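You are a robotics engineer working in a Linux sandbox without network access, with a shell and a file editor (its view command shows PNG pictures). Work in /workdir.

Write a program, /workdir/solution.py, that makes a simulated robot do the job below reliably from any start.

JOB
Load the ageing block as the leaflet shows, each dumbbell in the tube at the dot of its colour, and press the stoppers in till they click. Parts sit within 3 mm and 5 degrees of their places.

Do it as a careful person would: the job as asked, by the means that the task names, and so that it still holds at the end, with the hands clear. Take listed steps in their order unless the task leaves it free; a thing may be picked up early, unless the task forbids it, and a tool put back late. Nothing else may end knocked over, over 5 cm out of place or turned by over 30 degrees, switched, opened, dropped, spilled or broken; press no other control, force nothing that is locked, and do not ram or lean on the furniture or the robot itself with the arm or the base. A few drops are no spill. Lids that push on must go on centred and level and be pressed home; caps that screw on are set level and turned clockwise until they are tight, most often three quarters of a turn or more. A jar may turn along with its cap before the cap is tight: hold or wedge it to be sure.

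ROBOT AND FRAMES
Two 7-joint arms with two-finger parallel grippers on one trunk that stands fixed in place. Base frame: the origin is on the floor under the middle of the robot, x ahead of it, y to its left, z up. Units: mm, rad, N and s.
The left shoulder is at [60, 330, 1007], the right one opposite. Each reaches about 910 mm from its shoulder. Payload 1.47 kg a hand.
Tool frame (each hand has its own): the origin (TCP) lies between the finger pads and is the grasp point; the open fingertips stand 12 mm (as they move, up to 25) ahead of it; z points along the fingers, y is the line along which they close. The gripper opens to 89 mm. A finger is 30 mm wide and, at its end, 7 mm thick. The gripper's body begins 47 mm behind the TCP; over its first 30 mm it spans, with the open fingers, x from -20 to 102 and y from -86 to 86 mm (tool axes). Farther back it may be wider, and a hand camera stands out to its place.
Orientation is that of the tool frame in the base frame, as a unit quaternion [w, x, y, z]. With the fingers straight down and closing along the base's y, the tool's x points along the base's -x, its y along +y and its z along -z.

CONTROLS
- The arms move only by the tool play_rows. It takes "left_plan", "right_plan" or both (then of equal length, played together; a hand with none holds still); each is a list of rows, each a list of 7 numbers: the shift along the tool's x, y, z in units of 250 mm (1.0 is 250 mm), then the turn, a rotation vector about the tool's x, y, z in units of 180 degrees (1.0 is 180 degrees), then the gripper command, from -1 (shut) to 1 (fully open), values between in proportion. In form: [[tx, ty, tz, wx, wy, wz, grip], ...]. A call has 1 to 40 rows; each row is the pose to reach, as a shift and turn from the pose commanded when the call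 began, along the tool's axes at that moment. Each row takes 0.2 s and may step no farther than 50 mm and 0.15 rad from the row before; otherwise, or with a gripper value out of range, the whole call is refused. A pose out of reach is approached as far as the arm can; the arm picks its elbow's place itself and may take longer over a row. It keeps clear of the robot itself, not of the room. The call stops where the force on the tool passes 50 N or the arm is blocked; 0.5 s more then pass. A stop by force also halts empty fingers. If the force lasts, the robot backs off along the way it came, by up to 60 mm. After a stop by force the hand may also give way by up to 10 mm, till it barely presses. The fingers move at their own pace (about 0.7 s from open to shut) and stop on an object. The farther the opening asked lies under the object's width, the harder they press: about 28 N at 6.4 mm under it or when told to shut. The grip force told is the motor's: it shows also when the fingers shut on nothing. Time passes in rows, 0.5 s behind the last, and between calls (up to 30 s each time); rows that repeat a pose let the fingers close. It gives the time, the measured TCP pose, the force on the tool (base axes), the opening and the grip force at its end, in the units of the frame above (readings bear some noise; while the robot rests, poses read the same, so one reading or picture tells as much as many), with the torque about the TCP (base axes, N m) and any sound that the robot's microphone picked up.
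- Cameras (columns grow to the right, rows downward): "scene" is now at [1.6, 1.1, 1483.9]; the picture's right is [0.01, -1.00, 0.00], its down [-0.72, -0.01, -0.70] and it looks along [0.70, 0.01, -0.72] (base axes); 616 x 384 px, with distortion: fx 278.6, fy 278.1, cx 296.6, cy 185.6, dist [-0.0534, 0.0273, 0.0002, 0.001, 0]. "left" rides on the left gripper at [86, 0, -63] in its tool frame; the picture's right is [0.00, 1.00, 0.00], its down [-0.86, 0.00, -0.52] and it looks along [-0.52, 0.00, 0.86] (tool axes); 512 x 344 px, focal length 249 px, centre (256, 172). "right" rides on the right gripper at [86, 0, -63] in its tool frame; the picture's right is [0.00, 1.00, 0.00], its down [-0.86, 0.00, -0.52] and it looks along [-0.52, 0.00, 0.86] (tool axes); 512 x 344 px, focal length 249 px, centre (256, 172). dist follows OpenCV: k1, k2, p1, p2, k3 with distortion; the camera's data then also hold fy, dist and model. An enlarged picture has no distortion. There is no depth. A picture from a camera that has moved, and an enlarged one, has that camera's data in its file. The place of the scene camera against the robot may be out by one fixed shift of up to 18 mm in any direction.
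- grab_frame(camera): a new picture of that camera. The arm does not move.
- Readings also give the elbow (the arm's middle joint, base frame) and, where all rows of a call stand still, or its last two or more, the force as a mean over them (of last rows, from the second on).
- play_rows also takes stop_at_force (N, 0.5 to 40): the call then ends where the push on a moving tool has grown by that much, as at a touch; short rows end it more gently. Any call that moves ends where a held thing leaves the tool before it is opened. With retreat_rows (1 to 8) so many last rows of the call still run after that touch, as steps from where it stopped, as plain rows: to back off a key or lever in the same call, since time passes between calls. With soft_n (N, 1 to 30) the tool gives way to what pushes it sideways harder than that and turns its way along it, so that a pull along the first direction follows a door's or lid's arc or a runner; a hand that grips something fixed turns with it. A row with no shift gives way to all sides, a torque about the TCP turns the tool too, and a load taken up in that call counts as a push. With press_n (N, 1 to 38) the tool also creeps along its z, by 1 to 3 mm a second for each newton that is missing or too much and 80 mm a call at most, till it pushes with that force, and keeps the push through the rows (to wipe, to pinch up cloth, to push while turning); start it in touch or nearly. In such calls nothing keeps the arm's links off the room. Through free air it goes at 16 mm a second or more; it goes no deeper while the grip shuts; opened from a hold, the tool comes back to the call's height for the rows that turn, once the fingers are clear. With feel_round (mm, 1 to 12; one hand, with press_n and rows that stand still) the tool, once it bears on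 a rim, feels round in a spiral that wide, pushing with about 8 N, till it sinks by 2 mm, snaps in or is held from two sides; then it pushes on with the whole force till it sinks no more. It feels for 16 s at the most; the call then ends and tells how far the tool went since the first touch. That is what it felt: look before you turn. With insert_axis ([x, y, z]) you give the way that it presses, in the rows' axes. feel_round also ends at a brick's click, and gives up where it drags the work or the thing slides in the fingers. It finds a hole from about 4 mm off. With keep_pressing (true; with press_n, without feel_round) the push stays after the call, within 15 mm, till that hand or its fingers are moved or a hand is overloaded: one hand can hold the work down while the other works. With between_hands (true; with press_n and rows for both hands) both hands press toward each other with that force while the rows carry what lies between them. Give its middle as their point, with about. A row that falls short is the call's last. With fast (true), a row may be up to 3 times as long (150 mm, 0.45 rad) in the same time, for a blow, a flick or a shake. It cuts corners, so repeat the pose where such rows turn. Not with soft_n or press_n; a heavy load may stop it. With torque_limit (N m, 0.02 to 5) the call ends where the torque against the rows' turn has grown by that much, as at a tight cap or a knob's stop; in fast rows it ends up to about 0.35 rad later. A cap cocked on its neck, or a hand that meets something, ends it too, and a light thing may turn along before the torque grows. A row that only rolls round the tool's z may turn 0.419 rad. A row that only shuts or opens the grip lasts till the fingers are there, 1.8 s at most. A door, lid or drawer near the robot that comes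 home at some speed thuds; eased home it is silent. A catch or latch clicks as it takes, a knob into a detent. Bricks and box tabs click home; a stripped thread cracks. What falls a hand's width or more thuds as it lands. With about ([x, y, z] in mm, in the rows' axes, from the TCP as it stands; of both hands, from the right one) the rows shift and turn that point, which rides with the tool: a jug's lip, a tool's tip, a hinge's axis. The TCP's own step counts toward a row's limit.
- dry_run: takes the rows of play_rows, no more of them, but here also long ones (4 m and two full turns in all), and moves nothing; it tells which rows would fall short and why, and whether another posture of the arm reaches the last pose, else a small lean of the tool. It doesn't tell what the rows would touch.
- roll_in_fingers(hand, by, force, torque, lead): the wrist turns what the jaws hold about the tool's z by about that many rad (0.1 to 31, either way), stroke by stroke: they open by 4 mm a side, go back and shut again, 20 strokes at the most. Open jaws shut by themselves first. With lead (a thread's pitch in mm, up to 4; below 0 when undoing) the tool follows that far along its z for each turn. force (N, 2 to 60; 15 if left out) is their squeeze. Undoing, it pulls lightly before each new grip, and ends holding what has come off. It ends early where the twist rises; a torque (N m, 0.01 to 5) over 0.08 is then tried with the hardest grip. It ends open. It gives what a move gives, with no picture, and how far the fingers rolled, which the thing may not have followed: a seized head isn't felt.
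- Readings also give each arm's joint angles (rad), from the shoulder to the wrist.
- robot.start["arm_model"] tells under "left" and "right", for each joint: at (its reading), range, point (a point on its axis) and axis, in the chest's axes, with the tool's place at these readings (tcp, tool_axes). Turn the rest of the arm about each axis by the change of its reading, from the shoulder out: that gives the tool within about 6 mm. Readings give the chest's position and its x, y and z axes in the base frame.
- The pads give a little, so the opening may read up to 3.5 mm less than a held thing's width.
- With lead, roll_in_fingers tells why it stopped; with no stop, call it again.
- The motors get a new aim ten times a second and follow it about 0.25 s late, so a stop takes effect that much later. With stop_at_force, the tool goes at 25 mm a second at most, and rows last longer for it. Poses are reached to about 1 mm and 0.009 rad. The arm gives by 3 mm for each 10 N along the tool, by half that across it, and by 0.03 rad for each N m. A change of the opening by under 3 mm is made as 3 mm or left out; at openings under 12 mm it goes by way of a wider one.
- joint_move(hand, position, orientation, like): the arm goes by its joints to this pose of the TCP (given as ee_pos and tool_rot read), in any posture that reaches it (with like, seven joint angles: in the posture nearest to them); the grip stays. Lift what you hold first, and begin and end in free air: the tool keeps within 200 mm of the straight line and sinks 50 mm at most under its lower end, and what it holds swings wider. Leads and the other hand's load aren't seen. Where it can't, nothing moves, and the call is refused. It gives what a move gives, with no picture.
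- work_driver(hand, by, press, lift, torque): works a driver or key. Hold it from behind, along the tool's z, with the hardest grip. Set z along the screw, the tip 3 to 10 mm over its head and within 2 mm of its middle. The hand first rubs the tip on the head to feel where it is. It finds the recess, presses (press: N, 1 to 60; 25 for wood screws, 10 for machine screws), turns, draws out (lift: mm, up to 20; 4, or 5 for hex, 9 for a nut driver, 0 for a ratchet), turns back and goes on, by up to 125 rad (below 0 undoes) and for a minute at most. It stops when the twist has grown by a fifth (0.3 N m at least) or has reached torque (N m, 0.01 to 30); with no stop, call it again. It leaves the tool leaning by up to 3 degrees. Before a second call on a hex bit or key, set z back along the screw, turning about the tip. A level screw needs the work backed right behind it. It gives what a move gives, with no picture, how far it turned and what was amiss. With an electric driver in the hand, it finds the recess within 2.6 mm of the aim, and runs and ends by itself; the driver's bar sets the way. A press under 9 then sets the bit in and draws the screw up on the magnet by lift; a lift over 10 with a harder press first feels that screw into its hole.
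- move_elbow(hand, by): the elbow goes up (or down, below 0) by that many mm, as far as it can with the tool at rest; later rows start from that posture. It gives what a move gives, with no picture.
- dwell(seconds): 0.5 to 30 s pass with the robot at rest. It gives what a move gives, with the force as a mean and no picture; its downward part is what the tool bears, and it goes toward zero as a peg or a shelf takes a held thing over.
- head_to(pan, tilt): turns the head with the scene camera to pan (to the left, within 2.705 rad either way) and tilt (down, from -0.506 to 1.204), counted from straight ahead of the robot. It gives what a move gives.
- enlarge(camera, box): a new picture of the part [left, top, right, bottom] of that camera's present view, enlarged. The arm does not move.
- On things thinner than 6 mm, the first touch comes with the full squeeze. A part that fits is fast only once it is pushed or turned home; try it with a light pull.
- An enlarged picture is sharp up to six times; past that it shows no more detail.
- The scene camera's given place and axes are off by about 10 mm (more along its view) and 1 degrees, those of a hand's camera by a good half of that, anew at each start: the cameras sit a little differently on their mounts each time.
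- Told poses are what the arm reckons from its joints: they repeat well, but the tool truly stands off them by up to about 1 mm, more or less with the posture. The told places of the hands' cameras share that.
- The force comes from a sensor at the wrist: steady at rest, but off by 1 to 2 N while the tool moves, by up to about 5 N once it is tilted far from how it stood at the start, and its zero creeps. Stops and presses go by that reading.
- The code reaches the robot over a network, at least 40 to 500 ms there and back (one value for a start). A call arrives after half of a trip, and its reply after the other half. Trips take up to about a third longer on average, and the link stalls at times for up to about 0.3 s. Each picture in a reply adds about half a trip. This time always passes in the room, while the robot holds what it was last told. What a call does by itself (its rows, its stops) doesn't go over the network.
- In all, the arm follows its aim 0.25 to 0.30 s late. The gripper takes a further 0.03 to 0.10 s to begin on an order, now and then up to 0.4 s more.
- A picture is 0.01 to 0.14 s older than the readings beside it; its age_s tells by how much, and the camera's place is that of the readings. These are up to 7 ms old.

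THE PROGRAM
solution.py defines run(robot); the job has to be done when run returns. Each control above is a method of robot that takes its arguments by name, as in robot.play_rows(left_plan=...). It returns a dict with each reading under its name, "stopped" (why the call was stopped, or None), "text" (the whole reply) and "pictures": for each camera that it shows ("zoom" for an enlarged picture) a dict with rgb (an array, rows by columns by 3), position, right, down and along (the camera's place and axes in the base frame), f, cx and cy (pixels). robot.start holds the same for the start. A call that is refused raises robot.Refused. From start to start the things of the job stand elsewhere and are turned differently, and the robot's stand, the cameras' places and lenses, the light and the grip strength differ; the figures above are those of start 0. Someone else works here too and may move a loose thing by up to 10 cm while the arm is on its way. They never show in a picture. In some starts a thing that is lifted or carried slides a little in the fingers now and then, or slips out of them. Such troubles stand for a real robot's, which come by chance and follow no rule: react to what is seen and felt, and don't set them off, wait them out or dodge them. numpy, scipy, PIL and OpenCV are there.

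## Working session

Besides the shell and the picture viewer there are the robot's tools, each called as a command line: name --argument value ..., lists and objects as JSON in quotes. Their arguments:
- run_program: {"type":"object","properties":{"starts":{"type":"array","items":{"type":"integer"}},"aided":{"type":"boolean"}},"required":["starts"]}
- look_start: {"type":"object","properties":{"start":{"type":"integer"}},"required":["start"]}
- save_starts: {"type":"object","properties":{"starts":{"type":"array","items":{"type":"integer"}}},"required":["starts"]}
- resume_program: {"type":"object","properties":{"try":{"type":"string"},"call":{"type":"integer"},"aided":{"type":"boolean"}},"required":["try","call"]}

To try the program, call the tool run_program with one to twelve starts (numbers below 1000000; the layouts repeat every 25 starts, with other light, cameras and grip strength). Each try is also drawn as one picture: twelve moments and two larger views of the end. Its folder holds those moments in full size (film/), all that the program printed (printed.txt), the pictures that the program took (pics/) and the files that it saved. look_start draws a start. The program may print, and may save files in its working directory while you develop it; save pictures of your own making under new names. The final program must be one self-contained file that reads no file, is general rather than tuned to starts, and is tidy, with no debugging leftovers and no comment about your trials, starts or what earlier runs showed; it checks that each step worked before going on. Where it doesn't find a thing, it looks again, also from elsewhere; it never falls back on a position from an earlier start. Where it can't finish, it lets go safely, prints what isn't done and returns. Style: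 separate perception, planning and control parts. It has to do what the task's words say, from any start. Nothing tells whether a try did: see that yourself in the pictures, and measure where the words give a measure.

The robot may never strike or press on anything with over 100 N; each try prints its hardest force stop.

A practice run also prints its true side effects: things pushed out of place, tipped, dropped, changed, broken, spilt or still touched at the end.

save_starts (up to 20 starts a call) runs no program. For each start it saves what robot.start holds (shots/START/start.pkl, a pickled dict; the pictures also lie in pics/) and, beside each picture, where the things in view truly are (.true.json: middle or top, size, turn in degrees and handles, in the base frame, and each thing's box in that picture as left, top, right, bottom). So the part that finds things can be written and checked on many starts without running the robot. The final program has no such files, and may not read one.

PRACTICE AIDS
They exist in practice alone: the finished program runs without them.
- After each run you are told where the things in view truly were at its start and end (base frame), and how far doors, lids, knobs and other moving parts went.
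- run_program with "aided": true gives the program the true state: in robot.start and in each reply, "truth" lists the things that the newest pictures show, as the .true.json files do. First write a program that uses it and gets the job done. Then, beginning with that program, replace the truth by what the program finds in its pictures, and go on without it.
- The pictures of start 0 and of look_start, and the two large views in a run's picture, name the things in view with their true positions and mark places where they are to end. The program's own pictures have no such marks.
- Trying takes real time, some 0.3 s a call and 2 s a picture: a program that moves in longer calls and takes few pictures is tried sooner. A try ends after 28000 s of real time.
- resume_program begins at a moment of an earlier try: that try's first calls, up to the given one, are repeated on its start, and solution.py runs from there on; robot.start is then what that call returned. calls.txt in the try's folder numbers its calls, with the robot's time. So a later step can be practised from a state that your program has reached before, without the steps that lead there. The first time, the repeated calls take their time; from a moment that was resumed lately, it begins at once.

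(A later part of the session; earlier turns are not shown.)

```bash
cd /workdir && wc -l src/*.py && cat src/a_head.py src/b_see.py
```

```text
  125 src/a_head.py
  262 src/b_see.py
  259 src/c_plan.py
  159 src/d_ctrl.py
  535 src/e_job.py
 1340 total
"""Loads the ageing block in the leaflet's order: tubes, dumbbells by colour, stoppers, vent pipes, thermometer.

Perception fits the outlines of the block, the boards and the parts to the pictures of the hand cameras.
Planning picks, for each part, the arm and the way of holding it that reach both its slot and its seat.
Control carries that out, checks each step by sight, feel or sound, and tries again after a setback.
Lengths are in mm, angles in rad and forces in N; places are in the base frame unless said otherwise.
"""

import copy
import itertools
from contextlib import contextmanager, suppress
from dataclasses import dataclass, field, replace

import cv2
import numpy as np
from scipy import ndimage
from scipy.optimize import least_squares, linear_sum_assignment
from scipy.spatial.transform import Rotation

# ------------------------------------------------------------------ geometry

UP = np.array([0.0, 0.0, 1.0])
FLAT = np.array([1.0, 1.0, 0.0])


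def turn(vector):
    return Rotation.from_rotvec(vector).as_matrix()


def turn_vector(matrix):
    return Rotation.from_matrix(matrix).as_rotvec()


def level(angle):
    """Horizontal unit vector(s) at an angle from the base's x axis."""
    return np.stack([np.cos(angle), np.sin(angle), np.zeros_like(angle)], axis=-1)


def wrapped(angle, period=2 * np.pi):
    return (angle + period / 2) % period - period / 2


def flat_distance(a, b):
    return np.linalg.norm((np.asarray(a) - b)[..., :2], axis=-1)


@dataclass(frozen=True)
class Pose:
    """A position, and a rotation whose columns are the x, y and z axes."""
    position: np.ndarray
    axes: np.ndarray

    def shifted(self, shift):
        return Pose(self.position + shift, self.axes)

    def point(self, offset):
        return self.position + self.axes @ offset

    def at_height(self, height):
        return self.shifted((height - self.position[2]) * UP)

    @property
    def heading(self):
        """The way that a hand faces whose fingers close along a level line."""
        return np.arctan2(self.axes[0, 1], -self.axes[1, 1])

    def turned(self, vector, about):
        return Pose(about + turn(vector) @ (self.position - about), turn(vector) @ self.axes)

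    def towards(self, other, share):
        swing = turn_vector(self.axes.T @ other.axes)
        return Pose(self.position + share * (other.position - self.position), self.axes @ turn(share * swing))


def row(xs, y):
    return np.array([[x, y, 0.0] for x in xs])


def in_base(place, points):
    """Points given in a thing's own axes, for that thing at a place (x, y, z, yaw)."""
    return points @ turn(place[3] * UP).T + place[:3]


# ------------------------------------------------------- the kit and the hand

@dataclass(frozen=True, eq=False)
class Kind:
    """One kind of part. Heights count from the bench; slots and seats lie in the axes of board and block.

    `mouth` is the height of the opening that takes the part; `falls` are the heights over its seat at which
    it may be let go, where the fingers can't follow it all the way.
    """
    name: str
    width: float
    length: float
    grip_depths: tuple
    board: str
    slots: np.ndarray
    stock_top: float
    holder_top: float
    seats: np.ndarray
    seated_top: float
    mouth: float
    falls: tuple = (0,)


BLOCK_TOP = 50.0
BOARD_SIZE = np.array([220.0, 160.0])
HOLES = row((-98, -48, 2, 52), 8)
DOTS = row((-98, -48, 2, 52), -26)
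COLUMNS = (-81, -27, 27, 81)

TUBE = Kind("tube", 30, 100, (30, 22, 16), "rack", row(COLUMNS, 44), 108, 31, HOLES, 108, BLOCK_TOP)
DUMBBELL = Kind("dumbbell", 12.3, 75, (8,), "rack", row(COLUMNS, -35), 83, 25, HOLES, 86.5, 108, (31.5,))
STOPPER = Kind("stopper", 34, 26, (11, 9), "tray", row(COLUMNS, -32), 34, 8, HOLES, 122.5, 108)
VENT = Kind("vent pipe", 7, 65, (17,), "tray", row((-90, -46, -2, 42), 44), 76, 41, HOLES, 159.5, 122.5)
THERMOMETER = Kind("thermometer", 36, 73, (10, 8), "tray", row((86,), 44), 82, 41, row((103.3,), 8), 82, BLOCK_TOP,
                   (0, 16, 33))
KINDS = (TUBE, DUMBBELL, STOPPER, VENT, THERMOMETER)
DUMBBELL_THICKNESS = 3.0

SIDES = ("left", "right")
FULL_OPENING = 88.8
MOUNT = Pose(np.array([86.0, 0.0, -63.5]), np.array([[0, -0.8563, -0.5165], [1, 0, 0], [0, -0.5165, 0.8563]]))
FOCAL, FRAME = 249.0, np.array([512.0, 344.0])


# ---------------------------------------------------------------- perception

FAINT_EDGE = 0.012
LEANING_TOP = 9.2
ALL_ROUND = np.radians(np.arange(0, 360, 2.5))


def level_grid(centre, half, step):
    ticks = np.arange(-half, half + 1) * step
    return centre + np.stack(np.broadcast_arrays(ticks[:, None], ticks[None], 0.0), -1)


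class View:
    """A picture, with the told place of its camera put right by a shift and a turn in the camera's axes."""

    def __init__(self, picture, correction=np.zeros(6)):
        self.rgb = np.asarray(picture["rgb"], np.float32)
        self.tones = np.log(self.rgb + 20)
        self.focal, self.centre = picture["f"], np.array([picture["cx"], picture["cy"]]) - 0.5
        axes = Rotation.from_matrix(np.column_stack([picture["right"], picture["down"], picture["along"]]))
        self.told = Pose(np.array(picture["position"], float), axes.as_matrix())
        self.correct(correction)

    def correct(self, correction):
        self.position = self.told.position + self.told.axes @ correction[:3]
        self.axes = self.told.axes @ turn(correction[3:])

    def by_colour(self):
        """The same view with differences of mere brightness toned down."""
        view = copy.copy(self)
        view.tones = self.tones - 0.7 * self.tones.mean(-1, keepdims=True)
        return view

    def project(self, points):
        seen = (points - self.position) @ self.axes
        return seen[..., :2] / np.maximum(seen[..., 2:], 1) * self.focal + self.centre

    def shows(self, pixels, margin=2):
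        return ((pixels > margin) & (pixels < np.array(self.rgb.shape[1::-1]) - 1 - margin)).all(-1)

    def sample(self, image, pixels):
        return cv2.remap(image, pixels.astype(np.float32), None, cv2.INTER_LINEAR, borderMode=cv2.BORDER_REPLICATE)

    def colour(self, points):
        return np.median(self.sample(self.rgb, self.project(points)[None])[0], axis=0)

    def edge_map(self, centre, half, step):
        """Edge directions (as doubled angles) on a level square round the centre, fading where edges are weak."""
        pixels = self.project(level_grid(centre, half, step))
        coarseness = step * self.focal / max(self.position[2] - centre[2], 50)
        plan = self.sample(cv2.GaussianBlur(self.tones, (0, 0), max(0.6 * coarseness, 0.6)), pixels)
        slope = cv2.Scharr(plan, -1, 0, 1, scale=1 / 32) + 1j * cv2.Scharr(plan, -1, 1, 0, scale=1 / 32)
        power = (abs(slope) ** 2).mean(-1)
        around = cv2.GaussianBlur(power, (0, 0), 1.5)
        doubled = (slope ** 2).mean(-1) / (0.5 * (power + around) + FAINT_EDGE ** 2) * self.shows(pixels)
        return np.dstack([doubled.real, doubled.imag]).astype(np.float32)

    def edges(self, shape, reach):
        """For each point of a shape the nearest clear edge across it: its pixel, its normal and if there is one."""
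        pixels = self.project(shape.points)
        tangent = self.project(shape.points + 0.5 * np.cross(UP, shape.normals)) - pixels
        tangent /= np.linalg.norm(tangent, axis=1, keepdims=True) + 1e-9
        normal = tangent @ [[0, -1], [1, 0]]
        normal *= np.sign((normal * (self.project(shape.points + 0.5 * shape.normals) - pixels)).sum(1))[:, None]
        ticks = np.arange(-int(reach) - 4, int(reach) + 4.1, 0.5)
        lines = pixels[:, None] + normal[:, None] * ticks[:, None]
        profile = np.mean([self.sample(self.rgb, lines + tangent[:, None] * k) for k in (-1.5, 0, 1.5)], 0)
        slope = ndimage.gaussian_filter1d(profile, 2, axis=1, order=1, mode="nearest") * 2
        rise = np.where(shape.bright[:, None], -slope.mean(2), np.sqrt((slope ** 2).mean(2)))
        peaks = (rise >= np.roll(rise, 1, 1)) & (rise > np.roll(rise, -1, 1)) & (abs(ticks) <= reach) & (rise > 1)
        best = np.argmax(peaks * rise * np.exp(-(ticks / reach) ** 2), 1).clip(1, len(ticks) - 2)
        before, at, after = (rise[np.arange(len(best)), best + k] for k in (-1, 0, 1))
        offset = ticks[best] + 0.25 * (before - after) / np.minimum(before - 2 * at + after, -1e-6)
        return pixels + normal * offset[:, None], normal, peaks.any(1) & self.shows(pixels, reach + 2)


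@dataclass(frozen=True)
class Shape:
    """Level outlines as points with outward normals; `bright` marks those that are brighter inside."""
    points: np.ndarray
    normals: np.ndarray
    bright: np.ndarray

    def __add__(self, other):
        return Shape(*map(np.concatenate, zip(vars(self).values(), vars(other).values())))

    def at(self, place, growth=0.0):
        """The shape at a place (x, y, z, yaw), its outlines moved outward by the growth."""
        points = self.points + self.normals * np.reshape(growth, (-1, 1))
        return Shape(in_base(place, points), self.normals @ turn(place[3] * UP).T, self.bright)


def rings(radius, centres=np.zeros(3), count=36, bright=False):
    normals = level(np.arange(count) * 2 * np.pi / count)
    points = (np.reshape(centres, (-1, 1, 3)) + radius * normals).reshape(-1, 3)
    return Shape(points, np.resize(normals, points.shape), np.full(len(points), bright))


def boxes(length, width, centres=np.zeros(3), spacing=5.0, bright=False):
    points, normals = [], []
    for side, (out, along) in enumerate([(length, width), (width, length)] * 2):
        normal, count = level(side * np.pi / 2), max(int(along / spacing), 1)
        ticks = (np.arange(count) - (count - 1) / 2) * along / (count + 1)
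        points += list(normal * out / 2 + np.cross(UP, normal) * ticks[:, None])
        normals += [normal] * count
    points = (np.reshape(centres, (-1, 1, 3)) + points).reshape(-1, 3)
    return Shape(points, np.resize(normals, points.shape), np.full(len(points), bright))


BLOCK_FACE = boxes(250, 80, BLOCK_TOP * UP, bright=True) + rings(9, DOTS + BLOCK_TOP * UP, 24)
BOARD = boxes(*BOARD_SIZE, 8 * UP) + boxes(90.5, 13, [-60, -72, 8])
FIXTURES = {"block": BLOCK_FACE + rings(16.3, HOLES + BLOCK_TOP * UP, 16),
            "rack": BOARD + boxes(210, 44, [0, 44, 30.5]) + boxes(21.5, 14, DUMBBELL.slots + 24.5 * UP, 3),
            "tray": BOARD + boxes(210, 28, [0, 44, 41]) + rings(17, STOPPER.slots + 34 * UP, 12)}
DUMBBELL_FOOT = Shape(np.array([[1.2, y, 0] for y in range(-4, 6)] + [[1.2, 6.2, z] for z in range(2, 10)]),
                      np.repeat(np.eye(3)[:2], [10, 8], axis=0), np.full(18, False))
TOPS = {TUBE: rings(15, count=48) + rings(13, count=48) + rings(15.2, [-8 * UP, -16 * UP], 48),
        DUMBBELL: boxes(12.4, 3.1, spacing=0.6),
        STOPPER: rings(17, -UP, 48) + rings(5.65) + rings(4, -1.65 * UP),
        VENT: rings(3.5, count=24) + rings(1.8, count=24) + rings(7.5, -22 * UP, 24),
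        THERMOMETER: rings(16.5, count=60, bright=True)}


def search(view, shape, centre, span, step, yaws=(0.0,), taken=()):
    """The place within a span of the centre, and off the taken ones, where the shape meets most edges; its score."""
    size = int(np.linalg.norm(shape.points[:, :2], axis=1).max() / step) + 2
    moves = int(span / step) + 1
    layers = {height: view.edge_map(centre + height * UP, size + moves, step) for height in set(shape.points[:, 2])}
    grid = level_grid(centre, moves, step)
    barred = np.any([flat_distance(grid, centre) > span] + [flat_distance(grid, other) < 15 for other in taken], 0)
    best = (-np.inf, None)
    for yaw in yaws:
        turned, score = shape.at(np.array([0, 0, 0, yaw])), -2.0 * barred
        cells = np.round(turned.points[:, :2] / step).astype(int) + size
        doubled = level(2 * np.arctan2(turned.normals[:, 1], turned.normals[:, 0]))[:, :2]
        for height, edge_map in layers.items():
            pattern, own = np.zeros((2 * size + 1, 2 * size + 1, 2), np.float32), shape.points[:, 2] == height
            np.add.at(pattern, tuple(cells[own].T), doubled[own])
            score = score + cv2.matchTemplate(edge_map, pattern, cv2.TM_CCORR) / len(cells)
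        if score.max() > best[0]:
            best = score.max(), np.r_[grid.reshape(-1, 3)[score.argmax()], yaw]
    return best[1], best[0]


def edge_misses(view, shape, edges):
    pixels, normals, found = edges
    return ((view.project(shape.points) - pixels) * normals).sum(1)[found]


def refine(view, shape, place, free=(0, 1, 3)):
    """Fits the free ones of x, y, z and yaw to the edges near the shape; the place and the share that fits."""
    freedom = np.eye(4)[list(free)] * [1, 1, 1, 0.01]
    change = np.zeros(len(free) + 1)
    for reach in (5, 3, 2):
        edges = view.edges(shape.at(place + change[1:] @ freedom, change[0]), reach)

        def misses(trial):
            return np.r_[edge_misses(view, shape.at(place + trial[1:] @ freedom, trial[0]), edges),
                         trial[0] * 2, trial[1:] * 0.02]

        fit = least_squares(misses, change, loss="cauchy", f_scale=reach / 4)
        change = fit.x
    return place + change[1:] @ freedom, (abs(fit.fun[:-len(change)]) < 1).sum() / len(shape.points)


def calibrate(views, places):
    """From several views of the block: the correction of the camera's mount, the block's place and the misfit."""
    edges = [view.edges(BLOCK_FACE.at(place), 2.5) for view, place in zip(views, places)]
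    start = np.r_[np.zeros(6), places[0], 0, 0, np.zeros(6 * len(views))]
    spread = np.r_[6, 6, 10, [0.012] * 3, 50, 50, 30, 1, 1, 1, np.tile([0.25] * 3 + [0.0007] * 3, len(views))]

    def misses(state):
        face, parts = BLOCK_FACE.at(state[6:10], np.where(BLOCK_FACE.bright, *state[10:12])), []
        for view, found, wobble in zip(views, edges, state[12:].reshape(-1, 6)):
            view.correct(state[:6] + wobble)
            parts.append(edge_misses(view, face, found))
        return np.concatenate(parts + [(state - start) / spread * 0.6])

    fit = least_squares(misses, start, loss="soft_l1", x_scale=spread)
    fit = least_squares(misses, fit.x, loss="cauchy", f_scale=0.7, x_scale=spread)
    return fit.x[:6], fit.x[6:10], np.median(abs(fit.fun[:-len(start)]))


def match_colours(first, second):
    """For each colour of the first set the index of its like in the second."""
    hues = []
    for colours in (first, second):
        tones = np.log(np.array(colours) + 10)
        tones -= tones.mean(1, keepdims=True)
        tones -= tones.mean(0)
        hues.append(tones / np.linalg.norm(tones, axis=1, keepdims=True))
    return linear_sum_assignment(hues[0] @ hues[1].T, maximize=True)[1].tolist()


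def see_fixture(view, name, spot):
    """The place of the block, the rack or the tray anywhere near a spot, or None."""
    rough, score = search(view, FIXTURES[name], spot, 170, 3, ALL_ROUND)
    place, share = refine(view, FIXTURES[name], rough)
    rivals = [search(view, shape, place[:3], 6, 3, [place[3]])[1] for other, shape in FIXTURES.items() if other != name]
    log('  see', name, place, '%.2f %.2f' % (score, share), np.array(rivals))
    return place if score > max(0.5, *rivals) and share > 0.55 else None


def follow_fixture(view, name, known):
    """Where a fixture is seen, at its known place or near it; None if the hand hides too much of it."""
    rough, score = search(view, FIXTURES[name], known[:3], 6, 2, known[3] + np.radians([-2, 0, 2]))
    other, rival = search(view, FIXTURES[name], known[:3], 120, 2, known[3] + np.radians(np.arange(-30, 31, 2)))
    place, share = refine(view, FIXTURES[name], other if rival > score + 0.07 else rough)
    log('  track', name, place - known, '%.2f/%.2f %.2f' % (score, rival, share))
    return place if max(score, rival) > 0.42 and share > 0.3 else None


def see_part(view, kind, top, span, yaw=0.0, taken=()):
    """The top of an upright part near where it is expected, or None."""
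    view = view.by_colour() if kind is DUMBBELL else view
    rough, score = search(view, TOPS[kind], top, span, 0.4 if span < 30 else 0.8, [yaw], taken)
    place, share = refine(view, TOPS[kind], rough, free=(0, 1))
    log('  locate', kind.name, place[:3] - top, '%.2f %.2f' % (score, share))
    return place[:3] if score > (0.42 if kind is TUBE else 0.62) and share > 0.3 else None


def see_dumbbell(view, middle):
    """Looking down a tube: how far the dumbbell's top and its foot are off the middle, or None.

    An upright one shows just its top. A leaning one shows a face as well, which ends dark on the tube's floor.
    """
    grid = level_grid(np.zeros(3), 46, 0.25)
    inside = flat_distance(grid, 0) < 11.3
    tones = cv2.GaussianBlur(view.sample(view.tones, view.project(middle + grid)), (0, 0), 2)
    hues = (tones - tones.mean(-1, keepdims=True))[inside]
    hues -= np.median(hues, 0)
    strength = np.linalg.norm(hues, axis=1)
    own = hues[strength > np.percentile(strength, 93)].mean(0)
    patch = grid[inside][hues @ own > 0.55 * own @ own]
    offset, leans = patch.mean(0), len(patch) * 0.25 ** 2 > 1.65 * DUMBBELL.width * DUMBBELL_THICKNESS
    rough = offset * (LEANING_TOP / np.linalg.norm(offset) if leans else 1)
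    place, score = search(view, TOPS[DUMBBELL], middle + rough, 1.5, 0.3, ALL_ROUND[:72])
    log('  dumbbell', own, offset, len(patch) / 16, '%.2f' % score, place[:3] - middle)
    if score + 2 * np.linalg.norm(own) < 1:
        return None
    if not leans:
        return offset, offset
    top, lean = place[:3] - middle, level(place[3] + np.pi / 2)
    lean *= np.sign(lean @ offset)
    floor = view.sample(view.tones, view.project(middle - DUMBBELL.length * UP + grid)).mean(-1)
    shade = cv2.GaussianBlur(floor, (0, 0), 1)[inside]
    heel = np.percentile(grid[inside][shade < (np.median(shade) + shade.min()) / 2] @ lean, 2)
    return top, top - lean * max(top @ lean - heel - DUMBBELL_THICKNESS / 2, 4)


def see_foot(view, foot, heading):
    """The lower end of a dumbbell that hangs by its edges, or None. A finger may hide the edge nearer the camera."""
    yaw = heading + ((view.position - foot) @ level(heading) < 0) * np.pi
    ahead, aside, _ = (view.position - foot) @ turn(yaw * UP)
    mirror = [1, -np.copysign(1, aside), 1]
    shape = replace(DUMBBELL_FOOT, points=DUMBBELL_FOOT.points * mirror, normals=DUMBBELL_FOOT.normals * mirror)
    rough, score = search(view, shape, foot, 5.5, 0.25, [yaw])
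    place, share = refine(view, shape, rough, free=(0, 1))
    log('  foot', place[:3] - foot, '%.0f %.2f %.2f' % (ahead, score, share))
    return place[:3] if ahead > 25 and score > 0.8 and share > 0.7 else None
```

```bash
cd /workdir && cat src/c_plan.py src/d_ctrl.py
```

```text
# ------------------------------------------------------------------ planning

SHOULDERS = {"left": np.array([60.0, 330.0, 1007.0]), "right": np.array([60.0, -330.0, 1007.0])}
ARM_SPAN, WRIST_LENGTH, WRIST_OFFSET = 648.8, 247.0, 76.0
PAD_HALF_WIDTH = 15.0
TILTS = np.radians([12, 22, 25, 28, 31, 34, 37, 40, 48, 55, 62, 68, 74, 80, 86])
HEADINGS = np.radians(np.arange(-130, 131, 5.0))
PLUMB_VIEW = np.radians(31)
SPARE_TO_TAKE, SPARE_TO_LEAVE = 11.0, 4.0
UNFIT = 100.0
TAKE, LEAVE = 0, 1


def tool_axes(heading, tilt):
    """Fingers lean from straight down towards the heading and close along a level line."""
    along = np.sin(tilt) * level(heading) - np.cos(tilt) * UP
    top = np.cos(tilt) * level(heading) + np.sin(tilt) * UP
    return np.column_stack([top, np.cross(along, top), along])


def finger_length(opening):
    """How far the fingertips stand ahead of the TCP."""
    return 55 * np.sqrt(1 - (opening / 110 - 0.149) ** 2) - 30


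def grip_offset(width, depth, tilt):
    """The TCP against an upright part's top, (ahead, up), with the pads' low corner `depth` under that top."""
    tip = finger_length(width)
    corner_ahead = tip * np.sin(tilt) - PAD_HALF_WIDTH * np.cos(tilt)
    corner_below = tip * np.cos(tilt) + PAD_HALF_WIDTH * np.sin(tilt)
    return -max(corner_ahead, -5.0), corner_below - depth


def hand_outline(opening, tilt):
    """Rows (ahead, up, inner, outer) from the TCP that trace the hand, grown by the room it needs."""
    gap, tip = opening / 2, finger_length(opening)
    boxes = [(-15, 15, tip - 9, tip, gap, gap + 7), (-15, 15, tip - 40, tip - 9, gap, gap + 14),
             (-17, 17, tip - 52, tip - 40, gap - 4, gap + 26), (-17, 17, tip - 64, tip - 52, gap - 8, gap + 40),
             (-17, 17, tip - 90, tip - 64, 0, gap + 53), (-23, 106, -77, -44, 0, 57), (-44, 106, -115, -74, 0, 60),
             (-52, 52, -200, -115, 0, 60), (-75, 75, -300, -200, 0, 75)]
    rows = []
    for x0, x1, z0, z1, inner, outer in boxes:
        share = np.linspace(0, 1, 13)
        x = np.r_[np.full(13, x0), x0 + share * (x1 - x0), np.full(13, x1)]
        z = np.r_[z0 + share * (z1 - z0), np.full(13, z1), z0 + share * (z1 - z0)]
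        rows.append(np.column_stack([x * np.cos(tilt) + z * np.sin(tilt), x * np.sin(tilt) - z * np.cos(tilt),
                                     np.full(39, inner), np.full(39, outer)]))
    return np.vstack(rows)


def reach_margin(side, positions, headings, tilt):
    """How much farther the arm could stretch with the TCP at these places."""
    along = np.sin(tilt) * level(headings) - np.cos(tilt) * UP
    wrist = positions - WRIST_LENGTH * along - SHOULDERS[side]
    axial = (wrist * along).sum(-1)
    radial = np.sqrt(np.maximum((wrist ** 2).sum(-1) - axial ** 2, 0))
    return ARM_SPAN - np.hypot(radial - WRIST_OFFSET, axial)


@dataclass
class Obstacles:
    """Upright columns (x, y, top, radius) on the bench, and the leaflet that leans back behind the block."""
    columns: np.ndarray
    bench: float
    leaflet: np.ndarray

    def clearance(self, positions, headings, tilt, opening):
        ahead, up, inner, outer = hand_outline(opening, tilt).T
        forward, sideways = level(headings), level(headings + np.pi / 2)
        height = positions[:, 2:] + up
        room = height.min(1) - self.bench - 14
        for column in self.columns:
            offset = column[:3] - positions
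            along = (offset * forward).sum(1)[:, None] - ahead
            across = abs((offset * sideways).sum(1))[:, None]
            beside = np.hypot(along, np.maximum(np.maximum(inner - across, across - outer), 0)) - column[3]
            room = np.minimum(room, np.maximum(beside, height - column[2]).min(1))
        x = positions[:, :1] + forward[:, :1] * ahead + abs(sideways[:, :1]) * outer
        y = positions[:, 1:2] + forward[:, 1:2] * ahead
        before = self.leaflet[0] + 0.6 * (height - self.bench) - x
        return np.minimum(room, np.maximum(before, abs(y - self.leaflet[1]) - outer - 270).min(1))


@dataclass
class Layout:
    """Where block, rack and tray stand, which parts are still in stock and which are loaded."""
    places: dict = field(default_factory=dict)
    stock: dict = field(default_factory=lambda: {(kind, slot): point + kind.stock_top * UP
                                                 for kind in KINDS for slot, point in enumerate(kind.slots)})
    loaded: set = field(default_factory=set)

    @property
    def bench(self):
        return self.places["block"][2]

    def stock_top(self, kind, slot):
        return in_base(self.places[kind.board], self.stock[kind, slot])

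    def note_stock(self, kind, slot, top):
        place = self.places[kind.board]
        self.stock[kind, slot] = (top - place[:3]) @ turn(place[3] * UP)

    def seat_top(self, kind, seat):
        return in_base(self.places["block"], kind.seats[seat] + kind.seated_top * UP)

    def obstacles(self, without=()):
        tops = [(self.stock_top(*part), part[0].width) for part in self.stock if part[0].board in self.places]
        tops += [(self.seat_top(*part), part[0].width) for part in self.loaded]
        columns = [[*top, width / 2] for top, width in tops if all(flat_distance(top, spot) > 5 for spot in without)]
        for name, place in self.places.items():
            y, top, radius = {"block": (0, BLOCK_TOP, 42), "rack": (44, 31, 24), "tray": (44, 41, 20)}[name]
            columns += [[*point, radius] for point in in_base(place, row(range(-90, 91, 30), y) + top * UP)]
        return Obstacles(np.array(columns), self.bench, self.leaflet_foot())

    def leaflet_foot(self):
        """The nearest that the leaflet can stand: just behind whatever lies before it."""
        outlines = np.vstack([in_base(place, FIXTURES[name].points) for name, place in self.places.items()])
        middle = self.places["block"][1]
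        return np.array([outlines[abs(outlines[:, 1] - middle) < 200, 0].max() + 8, middle])


@dataclass(frozen=True)
class Grasp:
    """A way to hold a part: `headings` are the hand's to TAKE and to LEAVE it, `height` is its top's on the way."""
    side: str
    width: float
    depth: float
    tilt: float
    fall: float
    height: float = 0.0
    headings: tuple = ()
    cost: float = 0.0

    @property
    def style(self):
        return self.side, self.width, round(self.tilt / 0.15)

    def positions(self, tops, headings):
        ahead, up = grip_offset(self.width, self.depth, self.tilt)
        return tops + ahead * level(headings) + up * UP

    def pose(self, top, stage):
        return Pose(self.positions(top, self.headings[stage]), tool_axes(self.headings[stage], self.tilt))

    def raised(self, top, stage):
        return self.pose(np.r_[top[:2], self.height], stage)


def heading_costs(grasp, top, spare, headings, heights, obstacles):
    """Costs of holding a part at a place, by carrying height and heading: UNFIT and more where the hand can't."""
    positions = grasp.positions(top, headings)
    low = reach_margin(grasp.side, positions, headings, grasp.tilt)
    high = reach_margin(grasp.side, positions + (heights - top[2])[:, None, None] * UP, headings, grasp.tilt)
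    reach = np.minimum(low, high + 5)
    room = np.full(len(headings), -9.0)
    room[low > 0] = obstacles.clearance(positions[low > 0], headings[low > 0], grasp.tilt, grasp.width + spare)
    outward = top - SHOULDERS[grasp.side]
    askew = abs(wrapped(headings - np.arctan2(outward[1], outward[0])))
    cost = np.maximum(45 - reach, 0) ** 2 / 100 + np.maximum(5 - room, 0) ** 2 + askew ** 2
    return cost + UNFIT * ((reach < 5) | (room < 1) | (askew > np.radians(115)))


def way_is_clear(grasp, kind, source, goal, obstacles):
    """Whether the hand and the part, even if it has slid down in the fingers, pass over everything."""
    tops = np.linspace(np.r_[source[:2], grasp.height], np.r_[goal[:2], grasp.height], 40)
    headings = np.linspace(*grasp.headings, 40)
    in_the_way = obstacles.columns[obstacles.columns[:, 2] > grasp.height - kind.length - grasp.depth - 8]
    return (all(flat_distance(tops, column[:3]).min() > column[3] + kind.width / 2 + 8 for column in in_the_way)
            and obstacles.clearance(grasp.positions(tops, headings), headings, grasp.tilt, grasp.width).min() > 5)


def plan_grasps(layout, kind, slot, goal):
    """Ways to take a part from its slot so that its top ends at the goal, best first."""
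    source = layout.stock_top(kind, slot)
    obstacles = layout.obstacles(without=(source, goal))
    lowest = layout.bench + kind.mouth
    floors = np.linspace(max(obstacles.columns[:, 2].max(), lowest), lowest, 3)
    holds = [(kind.width, HEADINGS, HEADINGS, 0)]
    if kind is DUMBBELL:
        yaws = np.array([[layout.places[name][3]] for name in (kind.board, "block")]) + [0, np.pi]
        holds = [(kind.width, *wrapped(yaws + np.pi / 2), 0), (DUMBBELL_THICKNESS, *wrapped(yaws), 5)]
    grasps = []
    for side, tilt, fall, (rank, depth), (width, first, second, handicap) in itertools.product(
            SIDES, TILTS, kind.falls, enumerate(kind.grip_depths), holds):
        grasp, heights = Grasp(side, width, depth, tilt, fall), floors + 12 + depth + kind.length
        costs = (heading_costs(grasp, source, SPARE_TO_TAKE, first, heights, obstacles)[:, :, None]
                 + heading_costs(grasp, goal + fall * UP, SPARE_TO_LEAVE, second, heights, obstacles)[:, None]
                 + 0.3 * (first[:, None] - second) ** 2)
        handicap += 2 * rank + fall / 4 + 8 * (tilt - PLUMB_VIEW) ** 2
        for height, table in zip(heights, costs):
            if table.min() < UNFIT:
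                i, j = np.unravel_index(table.argmin(), table.shape)
                cost = table.min() + handicap + (heights[0] - height) / 20
                grasps.append(replace(grasp, height=height, headings=(first[i], second[j]), cost=cost))
    ranked = sorted(set(grasps), key=lambda grasp: grasp.cost)
    return list(itertools.islice((grasp for grasp in ranked if way_is_clear(grasp, kind, source, goal, obstacles)), 30))


def plan_order(layout):
    """The leaflet's order; the thermometer comes earlier only where the loaded tubes would shut the hand out."""
    others = KINDS[:-1]
    for count in range(len(others), -1, -1):
        loaded = set(itertools.product(others[:count], range(len(HOLES))))
        stock = {part: top for part, top in layout.stock.items() if part not in loaded}
        if plan_grasps(replace(layout, loaded=loaded, stock=stock), THERMOMETER, 0, layout.seat_top(THERMOMETER, 0)):
            return others[:count] + (THERMOMETER,) + others[count:]
    return KINDS


def plan_seats(layout, kind):
    """The seats that are ready for a kind of part, the farthest first, so that the hand passes over few parts."""
    shoulder = SHOULDERS["left" if kind.board == "rack" else "right"]
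    ready = [seat for seat in range(len(kind.seats))
             if kind in (TUBE, THERMOMETER) or (KINDS[KINDS.index(kind) - 1], seat) in layout.loaded]
    return sorted(ready, key=lambda seat: -flat_distance(layout.seat_top(kind, seat), shoulder))


def plan_view(side, target, distance, obstacles, swing=0.0, plumb=False):
    """A pose that aims the hand's camera at the target from above, or holds it plumb over the target; its cost."""
    outward = target - SHOULDERS[side]
    wished = np.arctan2(outward[1], outward[0]) + swing
    best = (None, np.inf)
    for tilt in TILTS[TILTS < np.radians(60 if plumb else 75)]:
        axes = np.array([tool_axes(heading, tilt) for heading in HEADINGS])
        positions = target - axes @ MOUNT.position + distance * (UP if plumb else -axes @ MOUNT.axes[:, 2])
        cost = (wrapped(HEADINGS - wished) ** 2 + 3 * (tilt - PLUMB_VIEW) ** 2
                + np.maximum(35 - reach_margin(side, positions, HEADINGS, tilt), 0) / 10
                + np.maximum(15 - obstacles.clearance(positions, HEADINGS, tilt, FULL_OPENING), 0))
        if cost.min() < best[1]:
            best = Pose(positions[cost.argmin()], axes[cost.argmin()]), cost.min()
    return best


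def plan_calibration(side, target, obstacles):
    """Views of the target that differ in heading, roll, tilt and place."""
    first, left, right = (plan_view(side, target, 240, obstacles, swing)[0] for swing in (0, -0.8, 0.8))
    forward, sideways = level(first.heading), first.axes[:, 1]
    return [first, first.shifted(60 * sideways), first.turned(0.4 * forward, target), left,
            first.turned(0.2 * sideways, target), right, first.turned(-0.4 * forward, target),
            first.shifted(-60 * sideways), first.shifted(40 * UP - 50 * forward)]


def plan_counter_shift(loads, drifts, load):
    """The shift that cancels the hand's drift at a load, from its drifts at the loads so far."""
    return -load * np.dot(loads, drifts) / (np.dot(loads, loads) + 4)


def swing_between(first, second):
    """A pose halfway between two that turns through the robot's front, never round its back."""
    middle = (first.heading + second.heading) / 2
    ends = [pose.turned((middle - pose.heading) * UP, pose.position) for pose in (first, second)]
    return ends[0].towards(ends[1], 0.5)


def backed_off(pose, height):
    """The pose drawn back along the fingers till it is at least that high."""
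    return pose.shifted(pose.axes[:, 2] * max(height - pose.position[2], 0) / pose.axes[2, 2])


# ------------------------------------------------------------------- control

OUTWARD = {"left": 1, "right": -1}
PARKED = {side: Pose(np.array([430.0, 380 * sign, 1170]), tool_axes(0.0, PLUMB_VIEW)) for side, sign in OUTWARD.items()}
READY = {side: Pose(np.array([620.0, 450 * sign, 1090]), tool_axes(0.2 * sign, 0.7)) for side, sign in OUTWARD.items()}
EASY_POSTURE = [-0.2, 0.0, 0.0, 2.2, 0.0, 0.4, 0.0]
CLEAR_HEIGHT = 1060.0
WORK_SPOT = np.array([640.0, 0.0, 830.0])
MOST_ROWS = 40
ATTEMPTS = 4
TOLERANCE = 3.0
PRESS_OPENING = 14.0
SIDE_GIVE = 0.5


class Setback(Exception):
    """A step didn't work out; it may be tried again."""


class Arm:
    """One arm with its gripper and camera: moves in base coordinates and keeps the latest readings."""

    def __init__(self, robot, side):
        self.robot, self.side = robot, side
        self.note(robot.start)
        self.grip = self.opening
        self.correction = np.zeros(6)
        self.rests_at = None

    def note(self, reply):
        w, x, y, z = reply[f"{self.side}_tool_rot"]
        self.pose = Pose(np.array(reply[f"{self.side}_ee_pos"], float), Rotation.from_quat([x, y, z, w]).as_matrix())
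        self.force = np.array(reply.get(f"{self.side}_mean force", reply[f"{self.side}_contact_force"]), float)
        self.opening = reply[f"{self.side}_opening"]
        self.text = reply.get("text", "")
        self.stopped = reply.get("stopped")

    def rows(self, path):
        command = float(np.clip(2 * self.grip / FULL_OPENING - 1, -1, 1))
        return {f"{self.side}_plan": [[*(self.pose.axes.T @ (pose.position - self.pose.position) / 250).tolist(),
                                       *(turn_vector(self.pose.axes.T @ pose.axes) / np.pi).tolist(), command]
                                      for pose in path]}

    def play(self, path, **options):
        self.rests_at = None
        self.note(self.robot.play_rows(**self.rows(path), **options))
        return not self.stopped and "out of reach" not in self.text

    def can_follow(self, *poses):
        count = MOST_ROWS // len(poses)
        path = [first.towards(second, (k + 1) / count)
                for first, second in zip((self.pose, *poses), poses) for k in range(count)]
        return "fall short" not in self.robot.dry_run(**self.rows(path))["text"]

    def move(self, goal, step=35.0, **options):
        """Goes to a pose on a straight line; False if the arm was stopped or fell short."""
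        while True:
            angle = np.linalg.norm(turn_vector(self.pose.axes.T @ goal.axes))
            count = int(max(np.linalg.norm(goal.position - self.pose.position) / step, angle / 0.13)) + 1
            path = [self.pose.towards(goal, (k + 1) / count) for k in range(min(count, MOST_ROWS))]
            arrived = self.play(path, **options)
            if count <= MOST_ROWS or not arrived:
                return arrived

    def go(self, *poses, **options):
        for pose in poses:
            if not self.move(pose, **options):
                raise Setback(self.stopped or "the arm fell short")

    def settle(self, pose):
        """Goes to a pose and takes up what the arm then stands off it."""
        for _ in range(4):
            if (np.linalg.norm(pose.position - self.pose.position) < 0.35
                    and np.linalg.norm(turn_vector(self.pose.axes.T @ pose.axes)) < 0.004):
                break
            self.go(pose)

    def feel_down(self, goal, force, step=0.8):
        """Sinks slowly until it is at the goal or meets something; tells how far above the goal it ends."""
        self.move(goal, step=step, stop_at_force=force)
        return self.pose.position[2] - goal.position[2]

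    def sink(self, goal):
        """Feels its way down, going on from wherever it gave way to as long as that gains ground."""
        short = self.feel_down(goal, 3)
        for _ in range(5):
            if short < 2:
                break
            before, short = short, self.feel_down(self.pose.at_height(goal.position[2]), 5)
            log('   sink %.1f > %.1f' % (before, short), self.pose.position - goal.position)
            if before - short < 1.5:
                break
        return short

    def creep(self, *shifts):
        """Makes small shifts slowly and evenly, then rests so that the force is a mean."""
        path = [self.pose]
        for shift in shifts:
            count, begin = min(int(np.linalg.norm(shift) / 0.8) + 1, 30), path[-1]
            path += [begin.shifted(shift * (k + 1) / count) for k in range(count)]
        self.play(path[1:] + path[-1:] * 3)

        self.grip = opening
        self.play([self.pose])

    def rest_force(self):
        self.play([self.pose] * 3)
        return self.force

    def swing_to(self, pose, **options):
        """Travels over the bench."""
        if abs(pose.heading - self.pose.heading) > np.pi / 2:
            self.go(swing_between(self.pose, pose), **options)
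        self.go(pose, **options)

    def travel(self, pose):
        """Goes to a pose over the top of everything; False if it didn't get there."""
        if self.pose.position[2] < CLEAR_HEIGHT - 2:
            self.move(backed_off(self.pose, CLEAR_HEIGHT))
        self.grip = FULL_OPENING
        with suppress(Setback):
            self.swing_to(backed_off(pose, CLEAR_HEIGHT))
            return pose.position[2] >= CLEAR_HEIGHT or self.move(pose)
        return False

    def unwind(self, pose):
        """Goes to a pose in free air by the joints, into the posture from which the bench is easiest to reach."""
        x, y, z, w = Rotation.from_matrix(pose.axes).as_quat().tolist()
        with suppress(self.robot.Refused):
            self.note(self.robot.joint_move(hand=self.side, position=pose.position.tolist(), orientation=[w, x, y, z],
                                            like=EASY_POSTURE))

    def park(self):
        """Draws back out of the other arm's way."""
        pose = PARKED[self.side]
        if self.rests_at is not pose and not self.travel(pose):
            self.unwind(pose)
        self.rests_at = pose

    def get_ready(self):
        pose = READY[self.side]
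        if self.rests_at is not pose:
            self.travel(pose)
            self.unwind(pose)
        self.rests_at = pose

    def look(self):
        return View(self.robot.grab_frame(camera=self.side)["pictures"][self.side], self.correction)

    def look_closely(self, point, size):
        """An enlarged picture of about that many mm round a point."""
        seen = (point - self.pose.position - self.pose.axes @ MOUNT.position) @ self.pose.axes @ MOUNT.axes
        half = np.clip(size / 2 / seen[2] * FOCAL, 29, FRAME[1] / 2 - 1) * FRAME / FRAME[1]
        middle = np.clip(seen[:2] / seen[2] * FOCAL + FRAME / 2, half, FRAME - half)
        reply = self.robot.enlarge(camera=self.side, box=np.r_[middle - half, middle + half].tolist())
        return View(reply["pictures"]["zoom"], self.correction)
```

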